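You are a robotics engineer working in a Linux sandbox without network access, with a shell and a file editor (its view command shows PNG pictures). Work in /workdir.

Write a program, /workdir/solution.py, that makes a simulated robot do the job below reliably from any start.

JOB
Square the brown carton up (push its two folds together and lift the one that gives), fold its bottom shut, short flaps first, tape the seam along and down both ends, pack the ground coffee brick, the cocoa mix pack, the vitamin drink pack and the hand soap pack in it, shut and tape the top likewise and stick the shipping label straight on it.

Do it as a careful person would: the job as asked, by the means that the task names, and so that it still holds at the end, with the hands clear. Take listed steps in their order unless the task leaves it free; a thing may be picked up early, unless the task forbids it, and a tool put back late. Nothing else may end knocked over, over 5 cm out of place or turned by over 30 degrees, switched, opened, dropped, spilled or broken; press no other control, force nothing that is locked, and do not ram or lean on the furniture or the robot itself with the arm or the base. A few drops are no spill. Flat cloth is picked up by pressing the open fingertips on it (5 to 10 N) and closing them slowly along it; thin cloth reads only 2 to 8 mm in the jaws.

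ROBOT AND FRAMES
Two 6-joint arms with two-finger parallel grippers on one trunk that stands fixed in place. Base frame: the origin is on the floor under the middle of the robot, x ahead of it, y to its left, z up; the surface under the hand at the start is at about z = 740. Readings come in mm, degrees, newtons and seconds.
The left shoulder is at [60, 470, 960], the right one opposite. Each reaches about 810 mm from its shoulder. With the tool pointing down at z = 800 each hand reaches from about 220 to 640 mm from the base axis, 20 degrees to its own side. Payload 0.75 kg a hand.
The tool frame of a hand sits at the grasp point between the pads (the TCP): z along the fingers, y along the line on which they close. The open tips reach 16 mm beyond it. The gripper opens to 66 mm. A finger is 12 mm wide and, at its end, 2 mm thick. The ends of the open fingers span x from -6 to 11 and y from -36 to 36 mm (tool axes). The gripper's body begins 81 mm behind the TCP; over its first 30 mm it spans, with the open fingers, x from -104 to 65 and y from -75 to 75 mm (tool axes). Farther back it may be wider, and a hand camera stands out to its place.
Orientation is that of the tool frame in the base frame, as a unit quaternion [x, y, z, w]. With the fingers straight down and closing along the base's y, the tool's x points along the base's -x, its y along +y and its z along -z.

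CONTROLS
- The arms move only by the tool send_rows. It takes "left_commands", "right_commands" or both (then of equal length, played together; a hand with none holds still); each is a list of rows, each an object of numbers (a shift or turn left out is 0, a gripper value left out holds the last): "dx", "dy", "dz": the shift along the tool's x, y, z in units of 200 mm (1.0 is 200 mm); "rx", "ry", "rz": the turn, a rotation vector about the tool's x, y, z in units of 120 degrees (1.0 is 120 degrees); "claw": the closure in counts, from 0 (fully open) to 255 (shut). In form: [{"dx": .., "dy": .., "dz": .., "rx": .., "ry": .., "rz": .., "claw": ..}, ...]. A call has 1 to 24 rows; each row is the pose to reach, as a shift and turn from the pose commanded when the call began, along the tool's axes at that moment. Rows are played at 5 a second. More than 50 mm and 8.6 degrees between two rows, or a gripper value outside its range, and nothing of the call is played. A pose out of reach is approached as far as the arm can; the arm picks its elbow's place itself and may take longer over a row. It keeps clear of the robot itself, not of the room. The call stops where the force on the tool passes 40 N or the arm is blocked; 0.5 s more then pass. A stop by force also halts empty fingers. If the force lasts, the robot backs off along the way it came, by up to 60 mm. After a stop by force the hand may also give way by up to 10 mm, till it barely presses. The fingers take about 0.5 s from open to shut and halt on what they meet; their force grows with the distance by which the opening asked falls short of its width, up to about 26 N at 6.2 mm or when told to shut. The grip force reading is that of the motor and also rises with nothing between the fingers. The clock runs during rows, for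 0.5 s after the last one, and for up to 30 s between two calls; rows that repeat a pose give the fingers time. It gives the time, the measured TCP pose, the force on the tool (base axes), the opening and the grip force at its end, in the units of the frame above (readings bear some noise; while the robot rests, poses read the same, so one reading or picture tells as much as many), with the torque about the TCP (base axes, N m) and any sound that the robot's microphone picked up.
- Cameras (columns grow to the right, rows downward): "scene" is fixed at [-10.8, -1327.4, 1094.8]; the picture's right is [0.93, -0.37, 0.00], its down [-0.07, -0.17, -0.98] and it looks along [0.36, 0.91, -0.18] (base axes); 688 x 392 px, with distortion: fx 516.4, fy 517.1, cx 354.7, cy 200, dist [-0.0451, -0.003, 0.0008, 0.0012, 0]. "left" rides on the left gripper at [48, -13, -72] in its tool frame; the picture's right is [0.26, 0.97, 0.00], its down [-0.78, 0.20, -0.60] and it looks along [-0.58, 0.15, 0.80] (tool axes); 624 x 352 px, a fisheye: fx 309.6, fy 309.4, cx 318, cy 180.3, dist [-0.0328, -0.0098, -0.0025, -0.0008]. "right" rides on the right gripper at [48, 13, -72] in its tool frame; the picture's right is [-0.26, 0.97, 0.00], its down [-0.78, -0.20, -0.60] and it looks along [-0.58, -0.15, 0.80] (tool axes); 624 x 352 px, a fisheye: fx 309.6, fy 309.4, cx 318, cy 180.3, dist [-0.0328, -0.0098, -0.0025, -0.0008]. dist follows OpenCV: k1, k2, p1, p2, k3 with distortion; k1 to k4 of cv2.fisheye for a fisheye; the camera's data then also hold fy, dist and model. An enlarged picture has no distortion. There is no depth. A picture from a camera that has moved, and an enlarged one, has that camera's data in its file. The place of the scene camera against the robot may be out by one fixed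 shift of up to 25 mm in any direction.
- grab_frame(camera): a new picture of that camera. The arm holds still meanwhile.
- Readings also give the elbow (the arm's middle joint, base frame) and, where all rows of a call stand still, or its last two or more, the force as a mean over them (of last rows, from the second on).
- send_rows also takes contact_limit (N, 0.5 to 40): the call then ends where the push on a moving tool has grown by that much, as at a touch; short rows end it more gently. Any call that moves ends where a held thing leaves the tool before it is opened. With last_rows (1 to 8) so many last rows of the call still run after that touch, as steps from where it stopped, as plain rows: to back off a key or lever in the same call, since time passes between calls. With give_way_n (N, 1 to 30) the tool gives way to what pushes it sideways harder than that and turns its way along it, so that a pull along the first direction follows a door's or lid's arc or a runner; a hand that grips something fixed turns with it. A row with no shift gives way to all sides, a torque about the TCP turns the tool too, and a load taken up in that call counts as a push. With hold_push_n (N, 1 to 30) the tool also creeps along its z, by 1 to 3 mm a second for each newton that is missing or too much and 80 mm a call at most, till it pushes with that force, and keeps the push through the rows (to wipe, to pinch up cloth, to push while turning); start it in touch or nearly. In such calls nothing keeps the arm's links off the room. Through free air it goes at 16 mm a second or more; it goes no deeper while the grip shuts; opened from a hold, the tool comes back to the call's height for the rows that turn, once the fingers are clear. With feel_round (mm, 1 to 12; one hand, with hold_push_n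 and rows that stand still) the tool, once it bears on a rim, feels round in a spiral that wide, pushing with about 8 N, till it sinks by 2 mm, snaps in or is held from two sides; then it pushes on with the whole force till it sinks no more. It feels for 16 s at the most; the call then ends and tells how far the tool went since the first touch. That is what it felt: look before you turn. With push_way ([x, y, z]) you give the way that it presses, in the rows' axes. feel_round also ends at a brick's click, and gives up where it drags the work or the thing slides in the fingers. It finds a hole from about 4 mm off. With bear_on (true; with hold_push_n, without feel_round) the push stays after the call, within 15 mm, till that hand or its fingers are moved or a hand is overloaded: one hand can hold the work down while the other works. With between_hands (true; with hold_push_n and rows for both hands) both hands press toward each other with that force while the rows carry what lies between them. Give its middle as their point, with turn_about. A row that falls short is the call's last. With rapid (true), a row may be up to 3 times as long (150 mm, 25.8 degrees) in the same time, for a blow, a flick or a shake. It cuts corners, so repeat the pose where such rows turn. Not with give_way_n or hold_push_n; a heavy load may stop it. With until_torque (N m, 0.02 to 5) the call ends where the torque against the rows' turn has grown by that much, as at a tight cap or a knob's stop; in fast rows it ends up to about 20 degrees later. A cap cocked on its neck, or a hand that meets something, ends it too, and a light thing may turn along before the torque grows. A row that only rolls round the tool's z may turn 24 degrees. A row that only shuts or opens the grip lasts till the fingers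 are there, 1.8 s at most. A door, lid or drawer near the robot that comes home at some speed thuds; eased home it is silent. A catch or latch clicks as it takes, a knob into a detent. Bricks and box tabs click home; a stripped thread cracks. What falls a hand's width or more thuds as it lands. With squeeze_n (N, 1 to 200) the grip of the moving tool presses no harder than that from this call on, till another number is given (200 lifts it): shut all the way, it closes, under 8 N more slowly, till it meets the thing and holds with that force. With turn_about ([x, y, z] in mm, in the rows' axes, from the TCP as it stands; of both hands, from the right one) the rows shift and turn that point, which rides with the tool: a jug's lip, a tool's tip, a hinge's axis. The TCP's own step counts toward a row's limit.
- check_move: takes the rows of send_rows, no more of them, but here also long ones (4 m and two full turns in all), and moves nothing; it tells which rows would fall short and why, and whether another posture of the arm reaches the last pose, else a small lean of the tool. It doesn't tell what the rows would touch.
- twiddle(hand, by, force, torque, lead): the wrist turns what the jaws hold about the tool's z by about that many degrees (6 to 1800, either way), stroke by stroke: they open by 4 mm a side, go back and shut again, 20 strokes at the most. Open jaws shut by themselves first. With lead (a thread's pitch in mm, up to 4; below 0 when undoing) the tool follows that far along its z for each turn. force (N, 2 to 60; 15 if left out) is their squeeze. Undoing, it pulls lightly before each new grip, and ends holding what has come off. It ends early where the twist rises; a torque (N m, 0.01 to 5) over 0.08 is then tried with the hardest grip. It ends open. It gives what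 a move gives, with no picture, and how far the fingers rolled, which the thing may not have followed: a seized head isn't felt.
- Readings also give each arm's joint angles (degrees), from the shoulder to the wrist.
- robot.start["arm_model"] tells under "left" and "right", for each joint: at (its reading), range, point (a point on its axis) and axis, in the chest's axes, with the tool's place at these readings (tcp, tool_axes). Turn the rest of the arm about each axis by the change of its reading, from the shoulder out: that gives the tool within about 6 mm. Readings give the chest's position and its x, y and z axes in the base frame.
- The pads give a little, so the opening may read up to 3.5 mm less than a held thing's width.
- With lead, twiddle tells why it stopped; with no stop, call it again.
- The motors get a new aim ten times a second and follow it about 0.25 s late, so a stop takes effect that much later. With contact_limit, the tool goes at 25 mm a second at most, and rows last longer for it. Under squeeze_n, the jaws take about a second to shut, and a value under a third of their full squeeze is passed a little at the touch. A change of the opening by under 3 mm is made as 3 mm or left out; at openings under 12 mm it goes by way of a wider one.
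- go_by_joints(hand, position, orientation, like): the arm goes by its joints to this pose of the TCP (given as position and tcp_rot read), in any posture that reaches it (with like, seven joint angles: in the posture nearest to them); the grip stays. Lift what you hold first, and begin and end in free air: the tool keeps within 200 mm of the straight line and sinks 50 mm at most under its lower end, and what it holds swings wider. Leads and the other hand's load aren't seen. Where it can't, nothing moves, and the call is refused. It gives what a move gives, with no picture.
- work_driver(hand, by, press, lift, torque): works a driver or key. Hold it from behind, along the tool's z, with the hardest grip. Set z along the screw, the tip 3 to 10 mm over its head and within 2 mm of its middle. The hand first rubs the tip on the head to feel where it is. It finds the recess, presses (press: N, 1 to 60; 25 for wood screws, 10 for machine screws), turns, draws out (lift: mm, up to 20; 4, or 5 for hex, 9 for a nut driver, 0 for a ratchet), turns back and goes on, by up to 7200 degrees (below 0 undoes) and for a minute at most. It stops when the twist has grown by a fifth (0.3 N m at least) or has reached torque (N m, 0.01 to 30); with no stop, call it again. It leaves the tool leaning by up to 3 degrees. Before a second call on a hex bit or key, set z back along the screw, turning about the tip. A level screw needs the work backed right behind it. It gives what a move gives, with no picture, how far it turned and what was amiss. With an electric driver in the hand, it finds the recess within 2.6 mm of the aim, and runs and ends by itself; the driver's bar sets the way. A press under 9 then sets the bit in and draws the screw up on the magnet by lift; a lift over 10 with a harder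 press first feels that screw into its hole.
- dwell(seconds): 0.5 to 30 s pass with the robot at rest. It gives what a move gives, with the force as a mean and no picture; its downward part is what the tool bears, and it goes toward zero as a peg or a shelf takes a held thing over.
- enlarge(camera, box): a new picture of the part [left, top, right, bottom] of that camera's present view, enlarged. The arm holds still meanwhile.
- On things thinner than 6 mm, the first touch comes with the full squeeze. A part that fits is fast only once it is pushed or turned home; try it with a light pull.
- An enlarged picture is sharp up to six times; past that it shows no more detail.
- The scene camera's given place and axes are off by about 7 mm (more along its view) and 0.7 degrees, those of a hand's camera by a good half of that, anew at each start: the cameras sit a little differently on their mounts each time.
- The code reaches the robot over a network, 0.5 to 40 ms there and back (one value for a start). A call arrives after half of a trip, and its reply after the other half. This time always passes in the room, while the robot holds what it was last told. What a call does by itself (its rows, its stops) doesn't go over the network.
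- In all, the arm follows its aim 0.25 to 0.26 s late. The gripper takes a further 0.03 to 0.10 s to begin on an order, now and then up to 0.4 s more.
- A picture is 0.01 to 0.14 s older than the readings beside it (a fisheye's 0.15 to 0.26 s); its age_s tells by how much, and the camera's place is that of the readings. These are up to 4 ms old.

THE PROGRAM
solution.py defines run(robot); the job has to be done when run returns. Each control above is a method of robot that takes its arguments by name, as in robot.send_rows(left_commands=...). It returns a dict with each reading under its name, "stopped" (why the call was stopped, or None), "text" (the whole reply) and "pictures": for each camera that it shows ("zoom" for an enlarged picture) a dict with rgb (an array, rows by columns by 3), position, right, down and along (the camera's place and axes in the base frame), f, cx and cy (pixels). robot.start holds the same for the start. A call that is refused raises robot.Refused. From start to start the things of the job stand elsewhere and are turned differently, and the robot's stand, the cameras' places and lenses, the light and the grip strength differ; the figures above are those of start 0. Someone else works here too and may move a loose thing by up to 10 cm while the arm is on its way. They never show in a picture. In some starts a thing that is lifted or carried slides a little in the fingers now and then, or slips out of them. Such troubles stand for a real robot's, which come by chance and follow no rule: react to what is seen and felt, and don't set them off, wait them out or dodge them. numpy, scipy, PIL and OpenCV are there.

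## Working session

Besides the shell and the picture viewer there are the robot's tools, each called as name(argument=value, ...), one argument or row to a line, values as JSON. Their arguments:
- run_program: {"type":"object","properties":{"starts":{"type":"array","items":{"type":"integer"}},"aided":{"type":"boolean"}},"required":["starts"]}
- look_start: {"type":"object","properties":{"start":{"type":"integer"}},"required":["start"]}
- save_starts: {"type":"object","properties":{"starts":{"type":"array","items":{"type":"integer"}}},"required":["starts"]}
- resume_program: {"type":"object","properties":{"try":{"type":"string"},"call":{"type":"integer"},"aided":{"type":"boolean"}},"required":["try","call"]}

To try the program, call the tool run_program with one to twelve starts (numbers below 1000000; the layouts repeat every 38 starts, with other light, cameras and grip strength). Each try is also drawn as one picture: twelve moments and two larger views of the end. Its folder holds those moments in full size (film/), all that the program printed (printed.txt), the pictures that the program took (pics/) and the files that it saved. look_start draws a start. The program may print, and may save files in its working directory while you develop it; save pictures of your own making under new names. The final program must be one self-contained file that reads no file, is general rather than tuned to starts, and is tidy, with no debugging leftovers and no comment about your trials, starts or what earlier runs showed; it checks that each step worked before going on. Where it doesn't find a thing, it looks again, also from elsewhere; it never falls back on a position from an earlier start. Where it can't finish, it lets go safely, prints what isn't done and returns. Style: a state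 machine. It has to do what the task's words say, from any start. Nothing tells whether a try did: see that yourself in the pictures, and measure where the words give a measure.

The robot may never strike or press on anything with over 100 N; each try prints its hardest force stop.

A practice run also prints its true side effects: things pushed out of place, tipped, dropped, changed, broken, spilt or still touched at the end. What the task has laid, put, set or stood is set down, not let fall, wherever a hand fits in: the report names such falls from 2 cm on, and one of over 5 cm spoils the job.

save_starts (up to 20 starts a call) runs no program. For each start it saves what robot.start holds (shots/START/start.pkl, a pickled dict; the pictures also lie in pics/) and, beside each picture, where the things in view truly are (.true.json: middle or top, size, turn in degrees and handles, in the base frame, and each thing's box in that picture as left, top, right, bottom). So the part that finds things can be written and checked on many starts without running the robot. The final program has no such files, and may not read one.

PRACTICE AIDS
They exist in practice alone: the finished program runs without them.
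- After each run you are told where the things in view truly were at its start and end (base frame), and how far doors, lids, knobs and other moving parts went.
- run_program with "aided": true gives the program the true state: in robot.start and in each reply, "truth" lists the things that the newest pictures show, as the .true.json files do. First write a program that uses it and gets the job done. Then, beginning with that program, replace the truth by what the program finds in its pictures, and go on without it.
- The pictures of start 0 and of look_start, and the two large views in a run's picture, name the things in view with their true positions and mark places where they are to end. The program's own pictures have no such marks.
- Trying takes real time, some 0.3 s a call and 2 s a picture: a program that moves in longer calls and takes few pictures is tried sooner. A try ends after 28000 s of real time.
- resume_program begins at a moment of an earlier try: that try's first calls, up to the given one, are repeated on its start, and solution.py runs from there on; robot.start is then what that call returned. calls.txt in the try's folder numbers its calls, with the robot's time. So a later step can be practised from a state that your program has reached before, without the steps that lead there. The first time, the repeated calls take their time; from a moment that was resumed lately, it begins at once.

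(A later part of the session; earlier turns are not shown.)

```bash
cd /workdir; cat src/c_rig.py src/d_sight.py
```

```text
# ---------------------------------------------------------------------------------------------
# The arms
# ---------------------------------------------------------------------------------------------

FRICTION = vec(0.13, 1.12, 0.47, 0.12, 0.2, 0.15)   # degrees by which a joint trails its command
STIFFNESS = vec(2.8, 4.5, 4.3, 0.9, 1.45, 0.25)     # N m for a degree
SAGGING_WEIGHTS = (21.6, 2.85, 2.3)                 # N that bend the arm, at elbow, wrist and TCP
OPEN, SHUT = 66.0, 0.0
ROW_LENGTH, ROW_TURN, ROW_JOINT_TURN, ROWS_PER_CALL = 49.0, 8.5, 10.0, 24
LONGEST_REACH = 598.0


class Stopped(Trouble):
    """The robot ended a move early."""


def tool_pose(side, q, errors):
    """The true tool pose; errors: six joint offsets, the shoulder's shift, the camera's shift and turn."""
    return shift(forward(side, q + errors[:6]), errors[6:9])


def camera_pose(side, q, errors):
    return tool_pose(side, q, errors) @ nominal_mount(side) @ pose(errors[9:12], turn_matrix(errors[12:15]))


class Arm:
    """What is known of one arm: its readings, its errors and what it was last told."""

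    def __init__(self, side, reply):
        self.side = side
        self.errors = np.zeros(15)
        self.trim = np.zeros(6)     # added to the joint goals so that the arm comes to rest on them
        self.drift = np.zeros(6)    # the way each joint last turned, -1 to 1
        self.forces = []            # (force, point of the tool) that the arm is to exert
        self.held = []              # boxes of what it carries, in the tool's frame
        self.opening = OPEN
        self.card = (0.22, 0.32)    # the carton's colour in this hand's camera
        self.read(reply)
        self.rest_here()

    def read(self, reply):
        side = self.side
        self.reported = pose(reply[side + "_position"], Rotation.from_quat(reply[side + "_tcp_rot"]).as_matrix())
        q = np.delete(np.array(reply[side + "_joint angles"], float), 2)
        J = np.radians(jacobian(side, q)[:3])
        miss = self.reported[:3, 3] - forward(side, q)[:3, 3]
        self.q = q + np.clip(J.T @ np.linalg.solve(J @ J.T + np.eye(3), miss), -0.1, 0.1)
        self.force = np.array(reply.get(side + "_mean force", reply[side + "_wrist_force"]), float)
        self.width = reply[side + "_grip_width"]

    def rest_here(self):
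        """Takes the present pose for the commanded one, as the robot does after a stop."""
        self.commanded = self.reported
        self.goal_q = self.q.copy()
        self.aimed_q = self.goal_q + self.trim

    def tool(self, q=None):
        return tool_pose(self.side, self.q if q is None else q, self.errors)

    def goal(self):
        return self.tool(self.goal_q)

    def lag(self):
        return self.tool()[:3, 3] - self.goal()[:3, 3]

    def postures(self, M):
        return [q - self.errors[:6] for q in inverse(self.side, shift(M, -self.errors[6:9]))]

    def follow(self, poses, q):
        """The joint angles for a row of poses, each as near as can be to those before."""
        track = []
        for M in poses:
            options = [q + wrap(option - q) for option in self.postures(M)]
            if not options:
                raise Trouble(f"the {self.side} arm cannot reach {M[:3, 3].round()}")
            q = min(options, key=lambda option: np.abs(option - q).sum())
            if joint_margin(q) < 2:
                raise Trouble(f"the {self.side} arm meets a joint's limit at {M[:3, 3].round()}")
            track.append(q)
        return track

    def command(self, q):
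        """The pose to command so that the soft joints come to q and exert the wanted forces."""
        aimed = q + self.trim
        self.drift = np.clip(self.drift + (aimed - self.aimed_q) / 0.12, -1, 1)
        self.goal_q, self.aimed_q = q, aimed
        M, joints, axes = links(self.side, q + self.errors[:6])
        loads = [(weight * Z, place, upto) for weight, place, upto
                 in zip(SAGGING_WEIGHTS, (joints[2], joints[3], M[:3, 3]), (2, 3, 6))]
        loads += [(force, at(M, point), 6) for force, point in self.forces]
        torques = sum((np.cross(place - joints, force) * axes).sum(1) * (np.arange(6) < upto) / 1000
                      for force, place, upto in loads)
        return forward(self.side, aimed + self.drift * FRICTION + torques / STIFFNESS)

    def boxes(self, q=None, opening=None):
        """The hand, what it carries, and the forearm."""
        q = self.q if q is None else q
        M = self.tool(q)
        joints = links(self.side, q + self.errors[:6])[1] + self.errors[6:9]
        carried = [(M @ place, half) for place, half in self.held]
        return hand_boxes(M, self.opening if opening is None else opening) + carried + [rod(joints[2], joints[3], 38)]


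def other(side):
    return RIGHT if side == LEFT else LEFT


def listed(poses):
    return poses if isinstance(poses, list) else [poses]


class Rig:
    """Moves the two arms in true base coordinates."""

    def __init__(self, robot):
        self.robot = robot
        self.arms = {side: Arm(side, robot.start) for side in SIDES}
        self.heard = []

    def __getitem__(self, side):
        return self.arms[side]

    def call(self, name, **arguments):
        try:
            reply = getattr(self.robot, name)(**arguments)
        except self.robot.Refused as refusal:
            raise Trouble(f"{name} was refused: {refusal}") from refusal
        if "left_position" in reply:
            for arm in self.arms.values():
                arm.read(reply)
        self.heard += [line for line in reply["text"].split("\n") if line.startswith("heard")]
        return reply

    def wake(self, side):
        """A short move by joints, after which the commanded pose is known."""
        arm = self[side]
        M = shift(arm.reported, 10 * Z)
        self.call("go_by_joints", hand=side, position=M[:3, 3].tolist(), like=np.insert(arm.q, 2, 0).tolist(),
                  orientation=Rotation.from_matrix(M[:3, :3]).as_quat().tolist())
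        arm.rest_here()
        arm.commanded = M

    def play(self, tracks, openings=None, **options):
        """Plays joint goals, one a row. An opening is one value or a list with one for each row."""
        count = max(len(track) for track in tracks.values())
        steps = {side: [] for side in tracks}
        last = {side: self[side].commanded for side in tracks}
        row, short = 0, False
        while row < count or short:
            short = False
            for side, track in tracks.items():
                M = self[side].command(track[min(row, len(track) - 1)])
                length, turn = gap_between(last[side], M)
                excess = max(length / ROW_LENGTH, turn / ROW_TURN)
                if excess > 1:
                    M, short = between(last[side], M, [1 / excess])[0], True
                wanted = listed((openings or {}).get(side, [None]))
                steps[side].append((M, wanted[min(row, len(wanted) - 1)]))
                last[side] = M
            row += 1
        for first in range(0, row, ROWS_PER_CALL):
            self.send({side: steps[side][first:first + ROWS_PER_CALL] for side in tracks}, options)

    def send(self, steps, options):
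        commands = {}
        for side, poses in steps.items():
            arm, rows = self[side], []
            for M, opening in poses:
                D = inv(arm.commanded) @ M
                row = dict(zip(("dx", "dy", "dz", "rx", "ry", "rz"),
                               np.r_[D[:3, 3] / 200, turn_vector(D[:3, :3]) / 120].tolist()))
                if opening is not None:
                    arm.opening = float(np.clip(opening, SHUT, OPEN))
                    row["claw"] = 255 * (1 - arm.opening / OPEN)
                rows.append(row)
            commands[side + "_commands"] = rows
        reply = self.call("send_rows", **commands, **options)
        for side, poses in steps.items():
            self[side].commanded = poses[-1][0]
            if reply["stopped"]:
                self[side].rest_here()
        if reply["stopped"]:
            raise Stopped(reply["stopped"])

    def move(self, ways, step=30, turn=6.5, openings=None, **options):
        """Straight lines through the poses of each side, by step mm and turn degrees a row at most."""
        ways = {side: listed(way) for side, way in ways.items()}
        tracks = {side: [self[side].goal_q] for side in ways}
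        for leg in range(max(len(way) for way in ways.values())):
            ends = {side: (self[side].tool(tracks[side][-1]), way[min(leg, len(way) - 1)]) for side, way in ways.items()}
            gaps = np.array([gap_between(*pair) for pair in ends.values()])
            count = max(1, math.ceil((gaps / (step, turn)).max() - 1e-3))
            for _ in range(3):
                shares = np.arange(1, count + 1) / count
                legs = {side: self[side].follow(between(*ends[side], shares), tracks[side][-1]) for side in ways}
                fastest = max(np.abs(np.diff([tracks[side][-1]] + legs[side], axis=0)).max() for side in ways)
                if fastest < 1.5 * ROW_JOINT_TURN:
                    break
                count *= 2
            for side in ways:
                tracks[side] += legs[side]
        self.play({side: track[1:] for side, track in tracks.items()}, openings, **options)

    def swing(self, routes, step=36, openings=None):
        """Straight lines in joint space through the postures of each side."""
        fine, rows = {}, {}
        for side, route in routes.items():
            corners = [self[side].goal_q] + list(route)
            fine[side] = np.concatenate([np.linspace(a, b, 25) for a, b in zip(corners, corners[1:])])
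            tools = [self[side].tool(q) for q in fine[side]]
            costs = np.array([gap_between(A, B) for A, B in zip(tools, tools[1:])]) / (step, step / 5)
            joints = np.abs(np.diff(fine[side], axis=0)).max(1) / ROW_JOINT_TURN
            rows[side] = np.r_[0, np.cumsum(np.maximum(costs.max(1), joints) + 1e-9)]
        count = max(1, math.ceil(max(r[-1] for r in rows.values())))
        shares = np.arange(1, count + 1) / count
        self.play({side: list(np.column_stack([np.interp(shares * rows[side][-1], rows[side], joint)
                                               for joint in fine[side].T])) for side in routes}, openings)

    def stay(self, sides, rows=1, openings=None, **options):
        self.play({side: [self[side].goal_q] * rows for side in sides}, openings, **options)

    def grip(self, side, opening, rows=2, **options):
        self.stay([side], rows, {side: opening}, **options)

    def settle(self, *sides, within=1.5):
        """Trims the commands till the tools rest on their goals. For hands that touch nothing."""
        for _ in range(3):
            off = []
            for side in sides:
                arm = self[side]
                now, goal = arm.tool(), arm.goal()
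                length, turn = gap_between(now, goal)
                if length > within or turn > within / 1.5:
                    weights = vec(1, 1, 1, 150, 150, 150)
                    miss = np.r_[goal[:3, 3] - now[:3, 3], np.radians(turn_vector(goal[:3, :3] @ now[:3, :3].T))]
                    J = jacobian(side, arm.goal_q) * weights[:, None]
                    change = np.degrees(np.linalg.solve(J.T @ J + 30**2 * np.eye(6), J.T @ (miss * weights)))
                    arm.trim = np.clip(arm.trim + change, -4, 4)
                    off.append(side)
            if not off:
                return
            self.stay(off)

    def picture(self, side):
        return self.call("grab_frame", camera=side)["pictures"][side]


# ---------------------------------------------------------------------------------------------
# Measuring in pictures
# ---------------------------------------------------------------------------------------------

def above(value, limit, softness):
    return np.clip(0.5 + (value - limit) / softness, 0, 1)


def chroma(rgb):
    logs = np.log(rgb + 4)
    return logs[..., 0] - logs[..., 1], logs[..., 1] - logs[..., 2]


def card_chroma(views):
    """The carton's colour as one camera shows it: the densest bright tan in its pictures."""
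    rgb = np.concatenate([view.rgb for view in views])
    a, b = chroma(rgb)
    bright = (rgb[..., 0] > 110) & (rgb[..., 0] < 248)
    counts, a_bins, b_bins = np.histogram2d(a[bright], b[bright], (70, 90), ((0.05, 0.4), (0.15, 0.6)),
                                            weights=rgb[..., 1][bright] ** 2)
    i, j = np.unravel_index(cv2.GaussianBlur(counts, (0, 0), 1.5).argmax(), counts.shape)
    return a_bins[i] + 0.0025, b_bins[j] + 0.0025


def tint_map(rgb, card, tint):
    """How much each pixel has the named colour, 0 to 1. Colours are told relative to the carton's."""
    a, b = chroma(rgb)
    a, b, light = a - card[0], b - card[1], rgb.max(2)
    redness = a - 0.75 * b
    tests = {
        "card": lambda: (above(0.06, redness, 0.04), above(b, -0.11, 0.05), above(0.2, b, 0.1), above(a, -0.26, 0.1)),
        "wood": lambda: (above(redness, 0.06, 0.04), above(0.32, redness, 0.1), above(0.22, b, 0.1), above(b, -0.3, 0.1)),
        "yellow": lambda: (above(-0.15, redness, 0.06), above(b, 0.1, 0.1), above(0.2 * b - 0.05, a, 0.05), above(a, -0.35, 0.08)),
        "orange": lambda: (above(b, 0.11, 0.06), above(a, 0.2 * b - 0.05, 0.05), above(b + 0.15, a, 0.1)),
        "purple": lambda: (above(-0.5, b, 0.15), above(redness, 0.33, 0.1)),
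        "green": lambda: (above(-0.36, a, 0.15), above(b, -0.3, 0.1)),
        "red": lambda: (above(redness, 0.5, 0.2), above(0.25, b, 0.1), above(b, -0.5, 0.1)),
        "white": lambda: (above(-0.19, b, 0.06), above(-0.12, a, 0.06), above(a, -0.36, 0.06), above(light, 135, 40)),
    }[tint]()
    result = np.prod(tests + (above(light, 30, 20),), axis=0).astype(np.float32)
    return result if tint in ("card", "wood", "red") else without_lettering(result)


def without_lettering(shares):
    """Fills each patch of a tint up to its convex hull."""
    mask = cv2.morphologyEx((shares > 0.5).astype(np.uint8), cv2.MORPH_OPEN, np.ones((3, 3)))
    mask = cv2.morphologyEx(mask, cv2.MORPH_CLOSE, cv2.getStructuringElement(cv2.MORPH_ELLIPSE, (9, 9)))
    filled = np.zeros_like(shares)
    for patch in cv2.findContours(mask, cv2.RETR_EXTERNAL, cv2.CHAIN_APPROX_SIMPLE)[0]:
        cv2.fillConvexPoly(filled, cv2.convexHull(patch), 1)
    return np.maximum(shares, cv2.erode(filled, np.ones((3, 3))))


def sample(image, pixels):
    """The image's values at the pixels (columns, rows); zero outside of it."""
    shape, count = pixels.shape[:-1], pixels.size // 2
    grid = np.zeros((-(-max(count, 1) // 1000) * 1000, 2), np.float32)
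    grid[:count] = np.clip(pixels.reshape(-1, 2), -9, 9999)
    values = cv2.remap(image, grid.reshape(-1, 1000, 2), None, cv2.INTER_LINEAR)
    return values.reshape(-1, *image.shape[2:])[:count].reshape(shape + image.shape[2:])


class View:
    """A picture of a hand's camera, with where the arms stood for it."""

    def __init__(self, picture, rig, side):
        self.arm, self.q = rig[side], rig[side].q.copy()
        self.rgb = cv2.GaussianBlur(picture["rgb"].astype(np.float32), (0, 0), 0.7)
        self.focus, self.middle = vec(picture["f"], picture["fy"]), vec(picture["cx"], picture["cy"])
        self.distortion = np.r_[picture["dist"][::-1], 1]
        self.jitter = np.zeros(6)
        self.tints = {}
        self.free = self.free_pixels(rig)

    def camera(self, errors=None, jitter=None):
        jitter = self.jitter if jitter is None else jitter
        errors = self.arm.errors if errors is None else errors
        return camera_pose(self.arm.side, self.q, errors) @ pose(jitter[:3], turn_matrix(jitter[3:]))

    def eye(self):
        return self.camera()[:3, 3]

    def project(self, points, camera=None):
        camera = self.camera() if camera is None else camera
        local = (points - camera[:3, 3]) @ camera[:3, :3]
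        radius = np.hypot(local[..., 0], local[..., 1]) + 1e-9
        angle = np.minimum(np.arctan2(radius, local[..., 2]), 1.4)
        return self.middle + self.focus * local[..., :2] * (angle * np.polyval(self.distortion, angle**2) / radius)[..., None]

    def rays(self, pixels):
        flat = (pixels - self.middle) / self.focus
        radius = np.linalg.norm(flat, axis=-1) + 1e-9
        angle = np.minimum(radius, 1.2)
        for _ in range(8):
            angle = np.minimum(radius / np.polyval(self.distortion, angle**2), 1.4)
        local = np.concatenate([flat * (np.sin(angle) / radius)[..., None], np.cos(angle)[..., None]], -1)
        return local @ self.camera()[:3, :3].T

    def free_pixels(self, rig):
        """1 where the picture shows neither the robot nor the lens's rim."""
        height, width = self.rgb.shape[:2]
        grid = np.stack(np.meshgrid(np.arange(2, width, 4), np.arange(2, height, 4)), -1).astype(float)
        opening = max(self.arm.width, 0)
        screens = finger_boxes(self.arm.tool(), opening, 2) + rig[other(self.arm.side)].boxes()
        covered = hidden(self.eye(), self.eye() + 500 * self.rays(grid).reshape(-1, 3), screens).reshape(grid.shape[:2])
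        covered |= np.linalg.norm(grid - self.middle, axis=-1) > 303
        covered = cv2.dilate(covered.astype(np.uint8), np.ones((3, 3)))
        return cv2.resize(1 - covered, (width, height), interpolation=cv2.INTER_NEAREST).astype(np.float32)

    def tint(self, name):
        if name not in self.tints:
            self.tints[name] = tint_map(self.rgb, self.arm.card, name)
        return self.tints[name]

    def sees(self, points, screens=()):
        return (sample(self.free, self.project(points)) > 0.99) & ~hidden(self.eye(), points, screens)


def contour(piece, eye, spacing):
    """Points on a part's outline as the eye sees it, with the outline's direction, in the part's frame."""
    half, local = piece.half, at(inv(piece.place), eye)
    if piece.kind == "disc":
        angles = np.linspace(0, 2 * np.pi, max(12, int(2 * np.pi * half[0] / spacing)), endpoint=False)
        ring = np.column_stack([np.cos(angles), np.sin(angles), 0 * angles])
        return ring * half[0] + Z * half[2] * np.sign(local[2]), np.cross(Z, ring)
    points, ways, thin = [], [], int(np.argmin(half))
    for k in range(3):
        i, j = (k + 1) % 3, (k + 2) % 3
        count = max(1, round(2 * half[k] / spacing))
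        for si, sj in ((1, 1), (1, -1), (-1, 1), (-1, -1)):
            if piece.kind == "solid":
                shown = (si * local[i] > half[i]) != (sj * local[j] > half[j])
            else:
                shown = k != thin and (si if thin == i else sj) * local[thin] > 0
            if shown:
                edge = np.zeros((count, 3))
                edge[:, i], edge[:, j] = si * half[i], sj * half[j]
                edge[:, k] = ((np.arange(count) + 0.5) / count * 2 - 1) * half[k]
                points.append(edge)
                ways.append(np.tile(np.eye(3)[k], (count, 1)))
    return (np.concatenate(points), np.concatenate(ways)) if points else (np.zeros((0, 3)), np.zeros((0, 3)))


class Outline:
    """The visible outline of one thing in one view, as points that are tied to its parts."""

    def __init__(self, view, thing, screens, spacing=9):
        self.view, self.thing = view, thing
        camera, parts = view.camera(), thing.parts(thing.values)
        eye = camera[:3, 3]
        found = [(i, *contour(p, eye, max(3, spacing * norm(p.place[:3, 3] - eye) / 310)))
                 for i, p in enumerate(parts) if p.kind]
        self.owner = np.concatenate([np.full(len(points), i) for i, points, _ in found])
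        self.local = np.concatenate([points for _, points, _ in found])
        places = np.array([p.place for p in parts])[self.owner]
        points = self.points(parts)
        ways = np.einsum("nij,nj->ni", places[:, :3, :3], np.concatenate([ways for _, _, ways in found]))
        outward = np.cross(ways, points - eye)
        outward /= np.linalg.norm(outward, axis=1, keepdims=True) + 1e-9
        outward *= np.where(((points - places[:, :3, 3]) * outward).sum(1) < 0, -1, 1)[:, None]
        screens = [(p.place, p.half) for p in parts if p.kind != "disc"] + list(screens)
        keep = view.sees(points + 0.7 * outward, screens) & (np.linalg.norm(points - eye, axis=1) < 650)
        self.owner, self.local, self.outward = self.owner[keep], self.local[keep], outward[keep]
        points, ways = points[keep], ways[keep]
        self.pixels = view.project(points, camera)
        along = view.project(points + ways, camera) - self.pixels
        along /= np.linalg.norm(along, axis=1, keepdims=True) + 1e-9
        self.normals = np.column_stack([-along[:, 1], along[:, 0]])
        flip = ((view.project(points + self.outward, camera) - self.pixels) * self.normals).sum(1) < 0
        self.normals[flip] *= -1

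    def points(self, parts):
        places = np.array([p.place for p in parts])[self.owner]
        return np.einsum("nij,nj->ni", places[:, :3, :3], self.local) + places[:, :3, 3]

    def edges(self, radius, plain):
        """For each point, how far outward the picture's edge lies (pixels), and whether one was found.

        An edge is a change of colour where the thing's tint ends; plain is the weight of other changes.
        """
        step = 0.5 if radius < 8 else 1.0
        side = round(3 / step)
        offsets = step * np.arange(-round(radius / step) - side, round(radius / step) + side + 1)
        grid = self.pixels[:, None] + offsets[:, None] * self.normals[:, None]
        along = (self.normals[:, ::-1] * (1, -1))[:, None]
        colours = sum(sample(self.view.rgb, grid + k * along) for k in (-1.5, 0, 1.5)) / 3
        tints = np.cumsum(sample(self.view.tint(self.thing.tint), grid), 1)
        free = sample(self.view.free, grid) > 0.99
        count = len(offsets) - 2 * side

        def moved(array, by):
            return array[:, side + by:side + by + count]

        near = max(1, round(0.5 / step))
        change = np.linalg.norm(moved(colours, near) - moved(colours, -near), axis=2) / (2 * near * step)
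        change /= moved(colours, 0).mean(2) + 30
        ending = (moved(tints, -1) - moved(tints, -side) - moved(tints, side - 1) + moved(tints, 0)) / (side - 1)
        window = 1 - 0.5 * (offsets[side:-side] / radius) ** 2
        score = np.sqrt(change) * (plain + np.maximum(ending, 0)) * window * (moved(free, -side) & moved(free, side))
        rows, best = np.arange(len(score)), score.argmax(1)
        found = (score[rows, best] > 0.05) & (change[rows, best] > 0.025) & (best > 0) & (best < count - 1)
        for _ in range(2):
            best = np.clip(best, 1, count - 2)
            best = best - 1 + np.column_stack([change[rows, best + k] for k in (-1, 0, 1)]).argmax(1)
        best = np.clip(best, 1, count - 2)
        a, b, c = (change[rows, best + k] for k in (-1, 0, 1))
        return offsets[side + best] + step * np.clip(0.5 * (a - c) / np.minimum(a - 2 * b + c, -1e-9), -1, 1), found


ERROR_DOUBT = np.r_[[2.5] * 6, [15] * 3, [3.5] * 3, [0.45] * 3]
JITTER_DOUBT = vec(0.4, 0.4, 0.4, 0.08, 0.08, 0.08)


def fit(views, things, radii, screens=(), calibrate=False, plain=0.0):
    """Moves the things, and with calibrate the arms' errors too, till their outlines lie on the pictures' edges.

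    Returns, for each thing, how many of its outline's points lie on an edge and how many are in view.
    """
    arms = list(dict.fromkeys(view.arm for view in views)) if calibrate else []
    blocks = [(thing, "values", thing.values.copy(), thing.doubt()) for thing in things]
    blocks += [(arm, "errors", np.zeros(15), ERROR_DOUBT) for arm in arms]
    blocks += [(view, "jitter", np.zeros(6), JITTER_DOUBT) for view in views]
    ends = np.cumsum([len(block[2]) for block in blocks])
    columns = {block[0]: np.arange(end - len(block[2]), end) for block, end in zip(blocks, ends)}
    expected, doubt = (np.concatenate([block[i] for block in blocks]) for i in (2, 3))
    support = {}
    for radius in radii:
        now = np.concatenate([getattr(owner, name) for owner, name, _, _ in blocks])
        variants = {thing: [thing.parts(thing.values + 0.02 * e) for e in np.vstack([0 * thing.values, np.eye(len(thing.values))])]
                    for thing in things}
        slopes, misses, support = [], [], {thing: np.zeros(2, int) for thing in things}
        for view in views:
            camera = view.camera()
            cameras = [(columns[view][i], view.camera(jitter=view.jitter + 0.02 * e)) for i, e in enumerate(np.eye(6))]
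            if calibrate:
                cameras += [(columns[view.arm][i], view.camera(view.arm.errors + 0.02 * e)) for i, e in enumerate(np.eye(15))]
            for thing in things:
                others = [(p.place, p.half) for o in things if o is not thing for p in variants[o][0]]
                outline = Outline(view, thing, others + list(screens))
                if len(outline.pixels) < 4:
                    continue
                offsets, found = outline.edges(radius, plain)
                support[thing] += (found & (np.abs(offsets) < 1.5)).sum(), len(found)
                points = outline.points(variants[thing][0])
                moves = [(column, view.project(points, moved)) for column, moved in cameras]
                moves += [(column, view.project(outline.points(parts), camera))
                          for column, parts in zip(columns[thing], variants[thing][1:])]
                slope = np.zeros((len(points), len(now)))
                for column, pixels in moves:
                    slope[:, column] = ((pixels - outline.pixels) * outline.normals).sum(1) / 0.02
                slopes.append(slope[found] * doubt)
                misses.append(offsets[found])
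        if not slopes:
            break
        A, b, noise = np.concatenate(slopes), np.concatenate(misses), max(0.7, radius / 4)
        back = (expected - now) / np.maximum(doubt, 1e-9)
        change, weights = np.zeros(len(now)), np.ones(len(b))
        for widen in (3, 2, 1, 1, 1):
            weights = 1 / (1 + ((b - A @ change) / (noise * widen)) ** 2) / (2 * noise) ** 2
            change = np.linalg.solve(A.T @ (A * weights[:, None]) + np.eye(len(now)), A.T @ (weights * b) + back)
        for owner, name, _, _ in blocks:
            setattr(owner, name, (now + change * doubt)[columns[owner]])
    return support


MAP_STEP = 4.0
MAP_X, MAP_Y = np.arange(120, 860, MAP_STEP), np.arange(-900, 760, MAP_STEP)


def top_view(views, tint, height, screens=()):
    """A map of the level plane at this height: how much each cell has the tint, and by how many views it is seen."""
    points = np.stack(np.meshgrid(MAP_X, MAP_Y, [height], indexing="ij"), -1).reshape(-1, 3)
    total, count = np.zeros((2, len(points)))
    for view in views:
        near = np.flatnonzero(np.linalg.norm(points - view.eye(), axis=1) < 2.6 * (view.eye()[2] - height))
        near = near[view.sees(points[near], screens)]
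        total[near] += sample(view.tint(tint), view.project(points[near]))
        count[near] += 1
    return (total / np.maximum(count, 1)).reshape(len(MAP_X), -1), count.reshape(len(MAP_X), -1)


def find(thing, views, screens=(), allowed=None):
    """Puts the thing where its footprint best matches the views from above. Returns the match, up to 1."""
    shares, count = top_view(views, thing.tint, thing.top, screens)
    seen = np.minimum(count, 2) / min(2, len(views))
    tinted = [p for p in thing.parts(np.r_[0, 0, 0, thing.values[3:]]) if p.kind]
    cells = int(np.linalg.norm(skin([(p.place, p.half) for p in tinted], 200)[:, :2], axis=1).max() / MAP_STEP) + 6
    grid = np.stack(np.meshgrid(*[np.arange(-cells, cells + 1) * MAP_STEP] * 2, [0], indexing="ij"), -1)[:, :, 0]
    best = -1
    for yaw in range(0, thing.period, 6):
        inside = np.zeros(grid.shape[:2], np.uint8)
        for p in tinted:
            local = (grid @ rot(Z, yaw) + p.place[2, 3] * Z - p.place[:3, 3]) @ p.place[:3, :3]
            inside |= np.hypot(local[..., 0], local[..., 1]) < p.half[0] if p.kind == "disc" else \
                (np.abs(local) < p.half + 1).all(-1)
        ring = cv2.dilate(inside, np.ones((9, 9))) - inside
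        match = cv2.filter2D(shares * seen, -1, inside / inside.sum() - 0.8 * ring / ring.sum(), borderType=cv2.BORDER_CONSTANT)
        if allowed is not None:
            match = np.where(allowed, match, -1)
        if match.max() > best:
            best = match.max()
            i, j = np.unravel_index(match.argmax(), match.shape)
            thing.values = np.r_[MAP_X[i], MAP_Y[j], yaw, thing.values[3:]]
    return best
```

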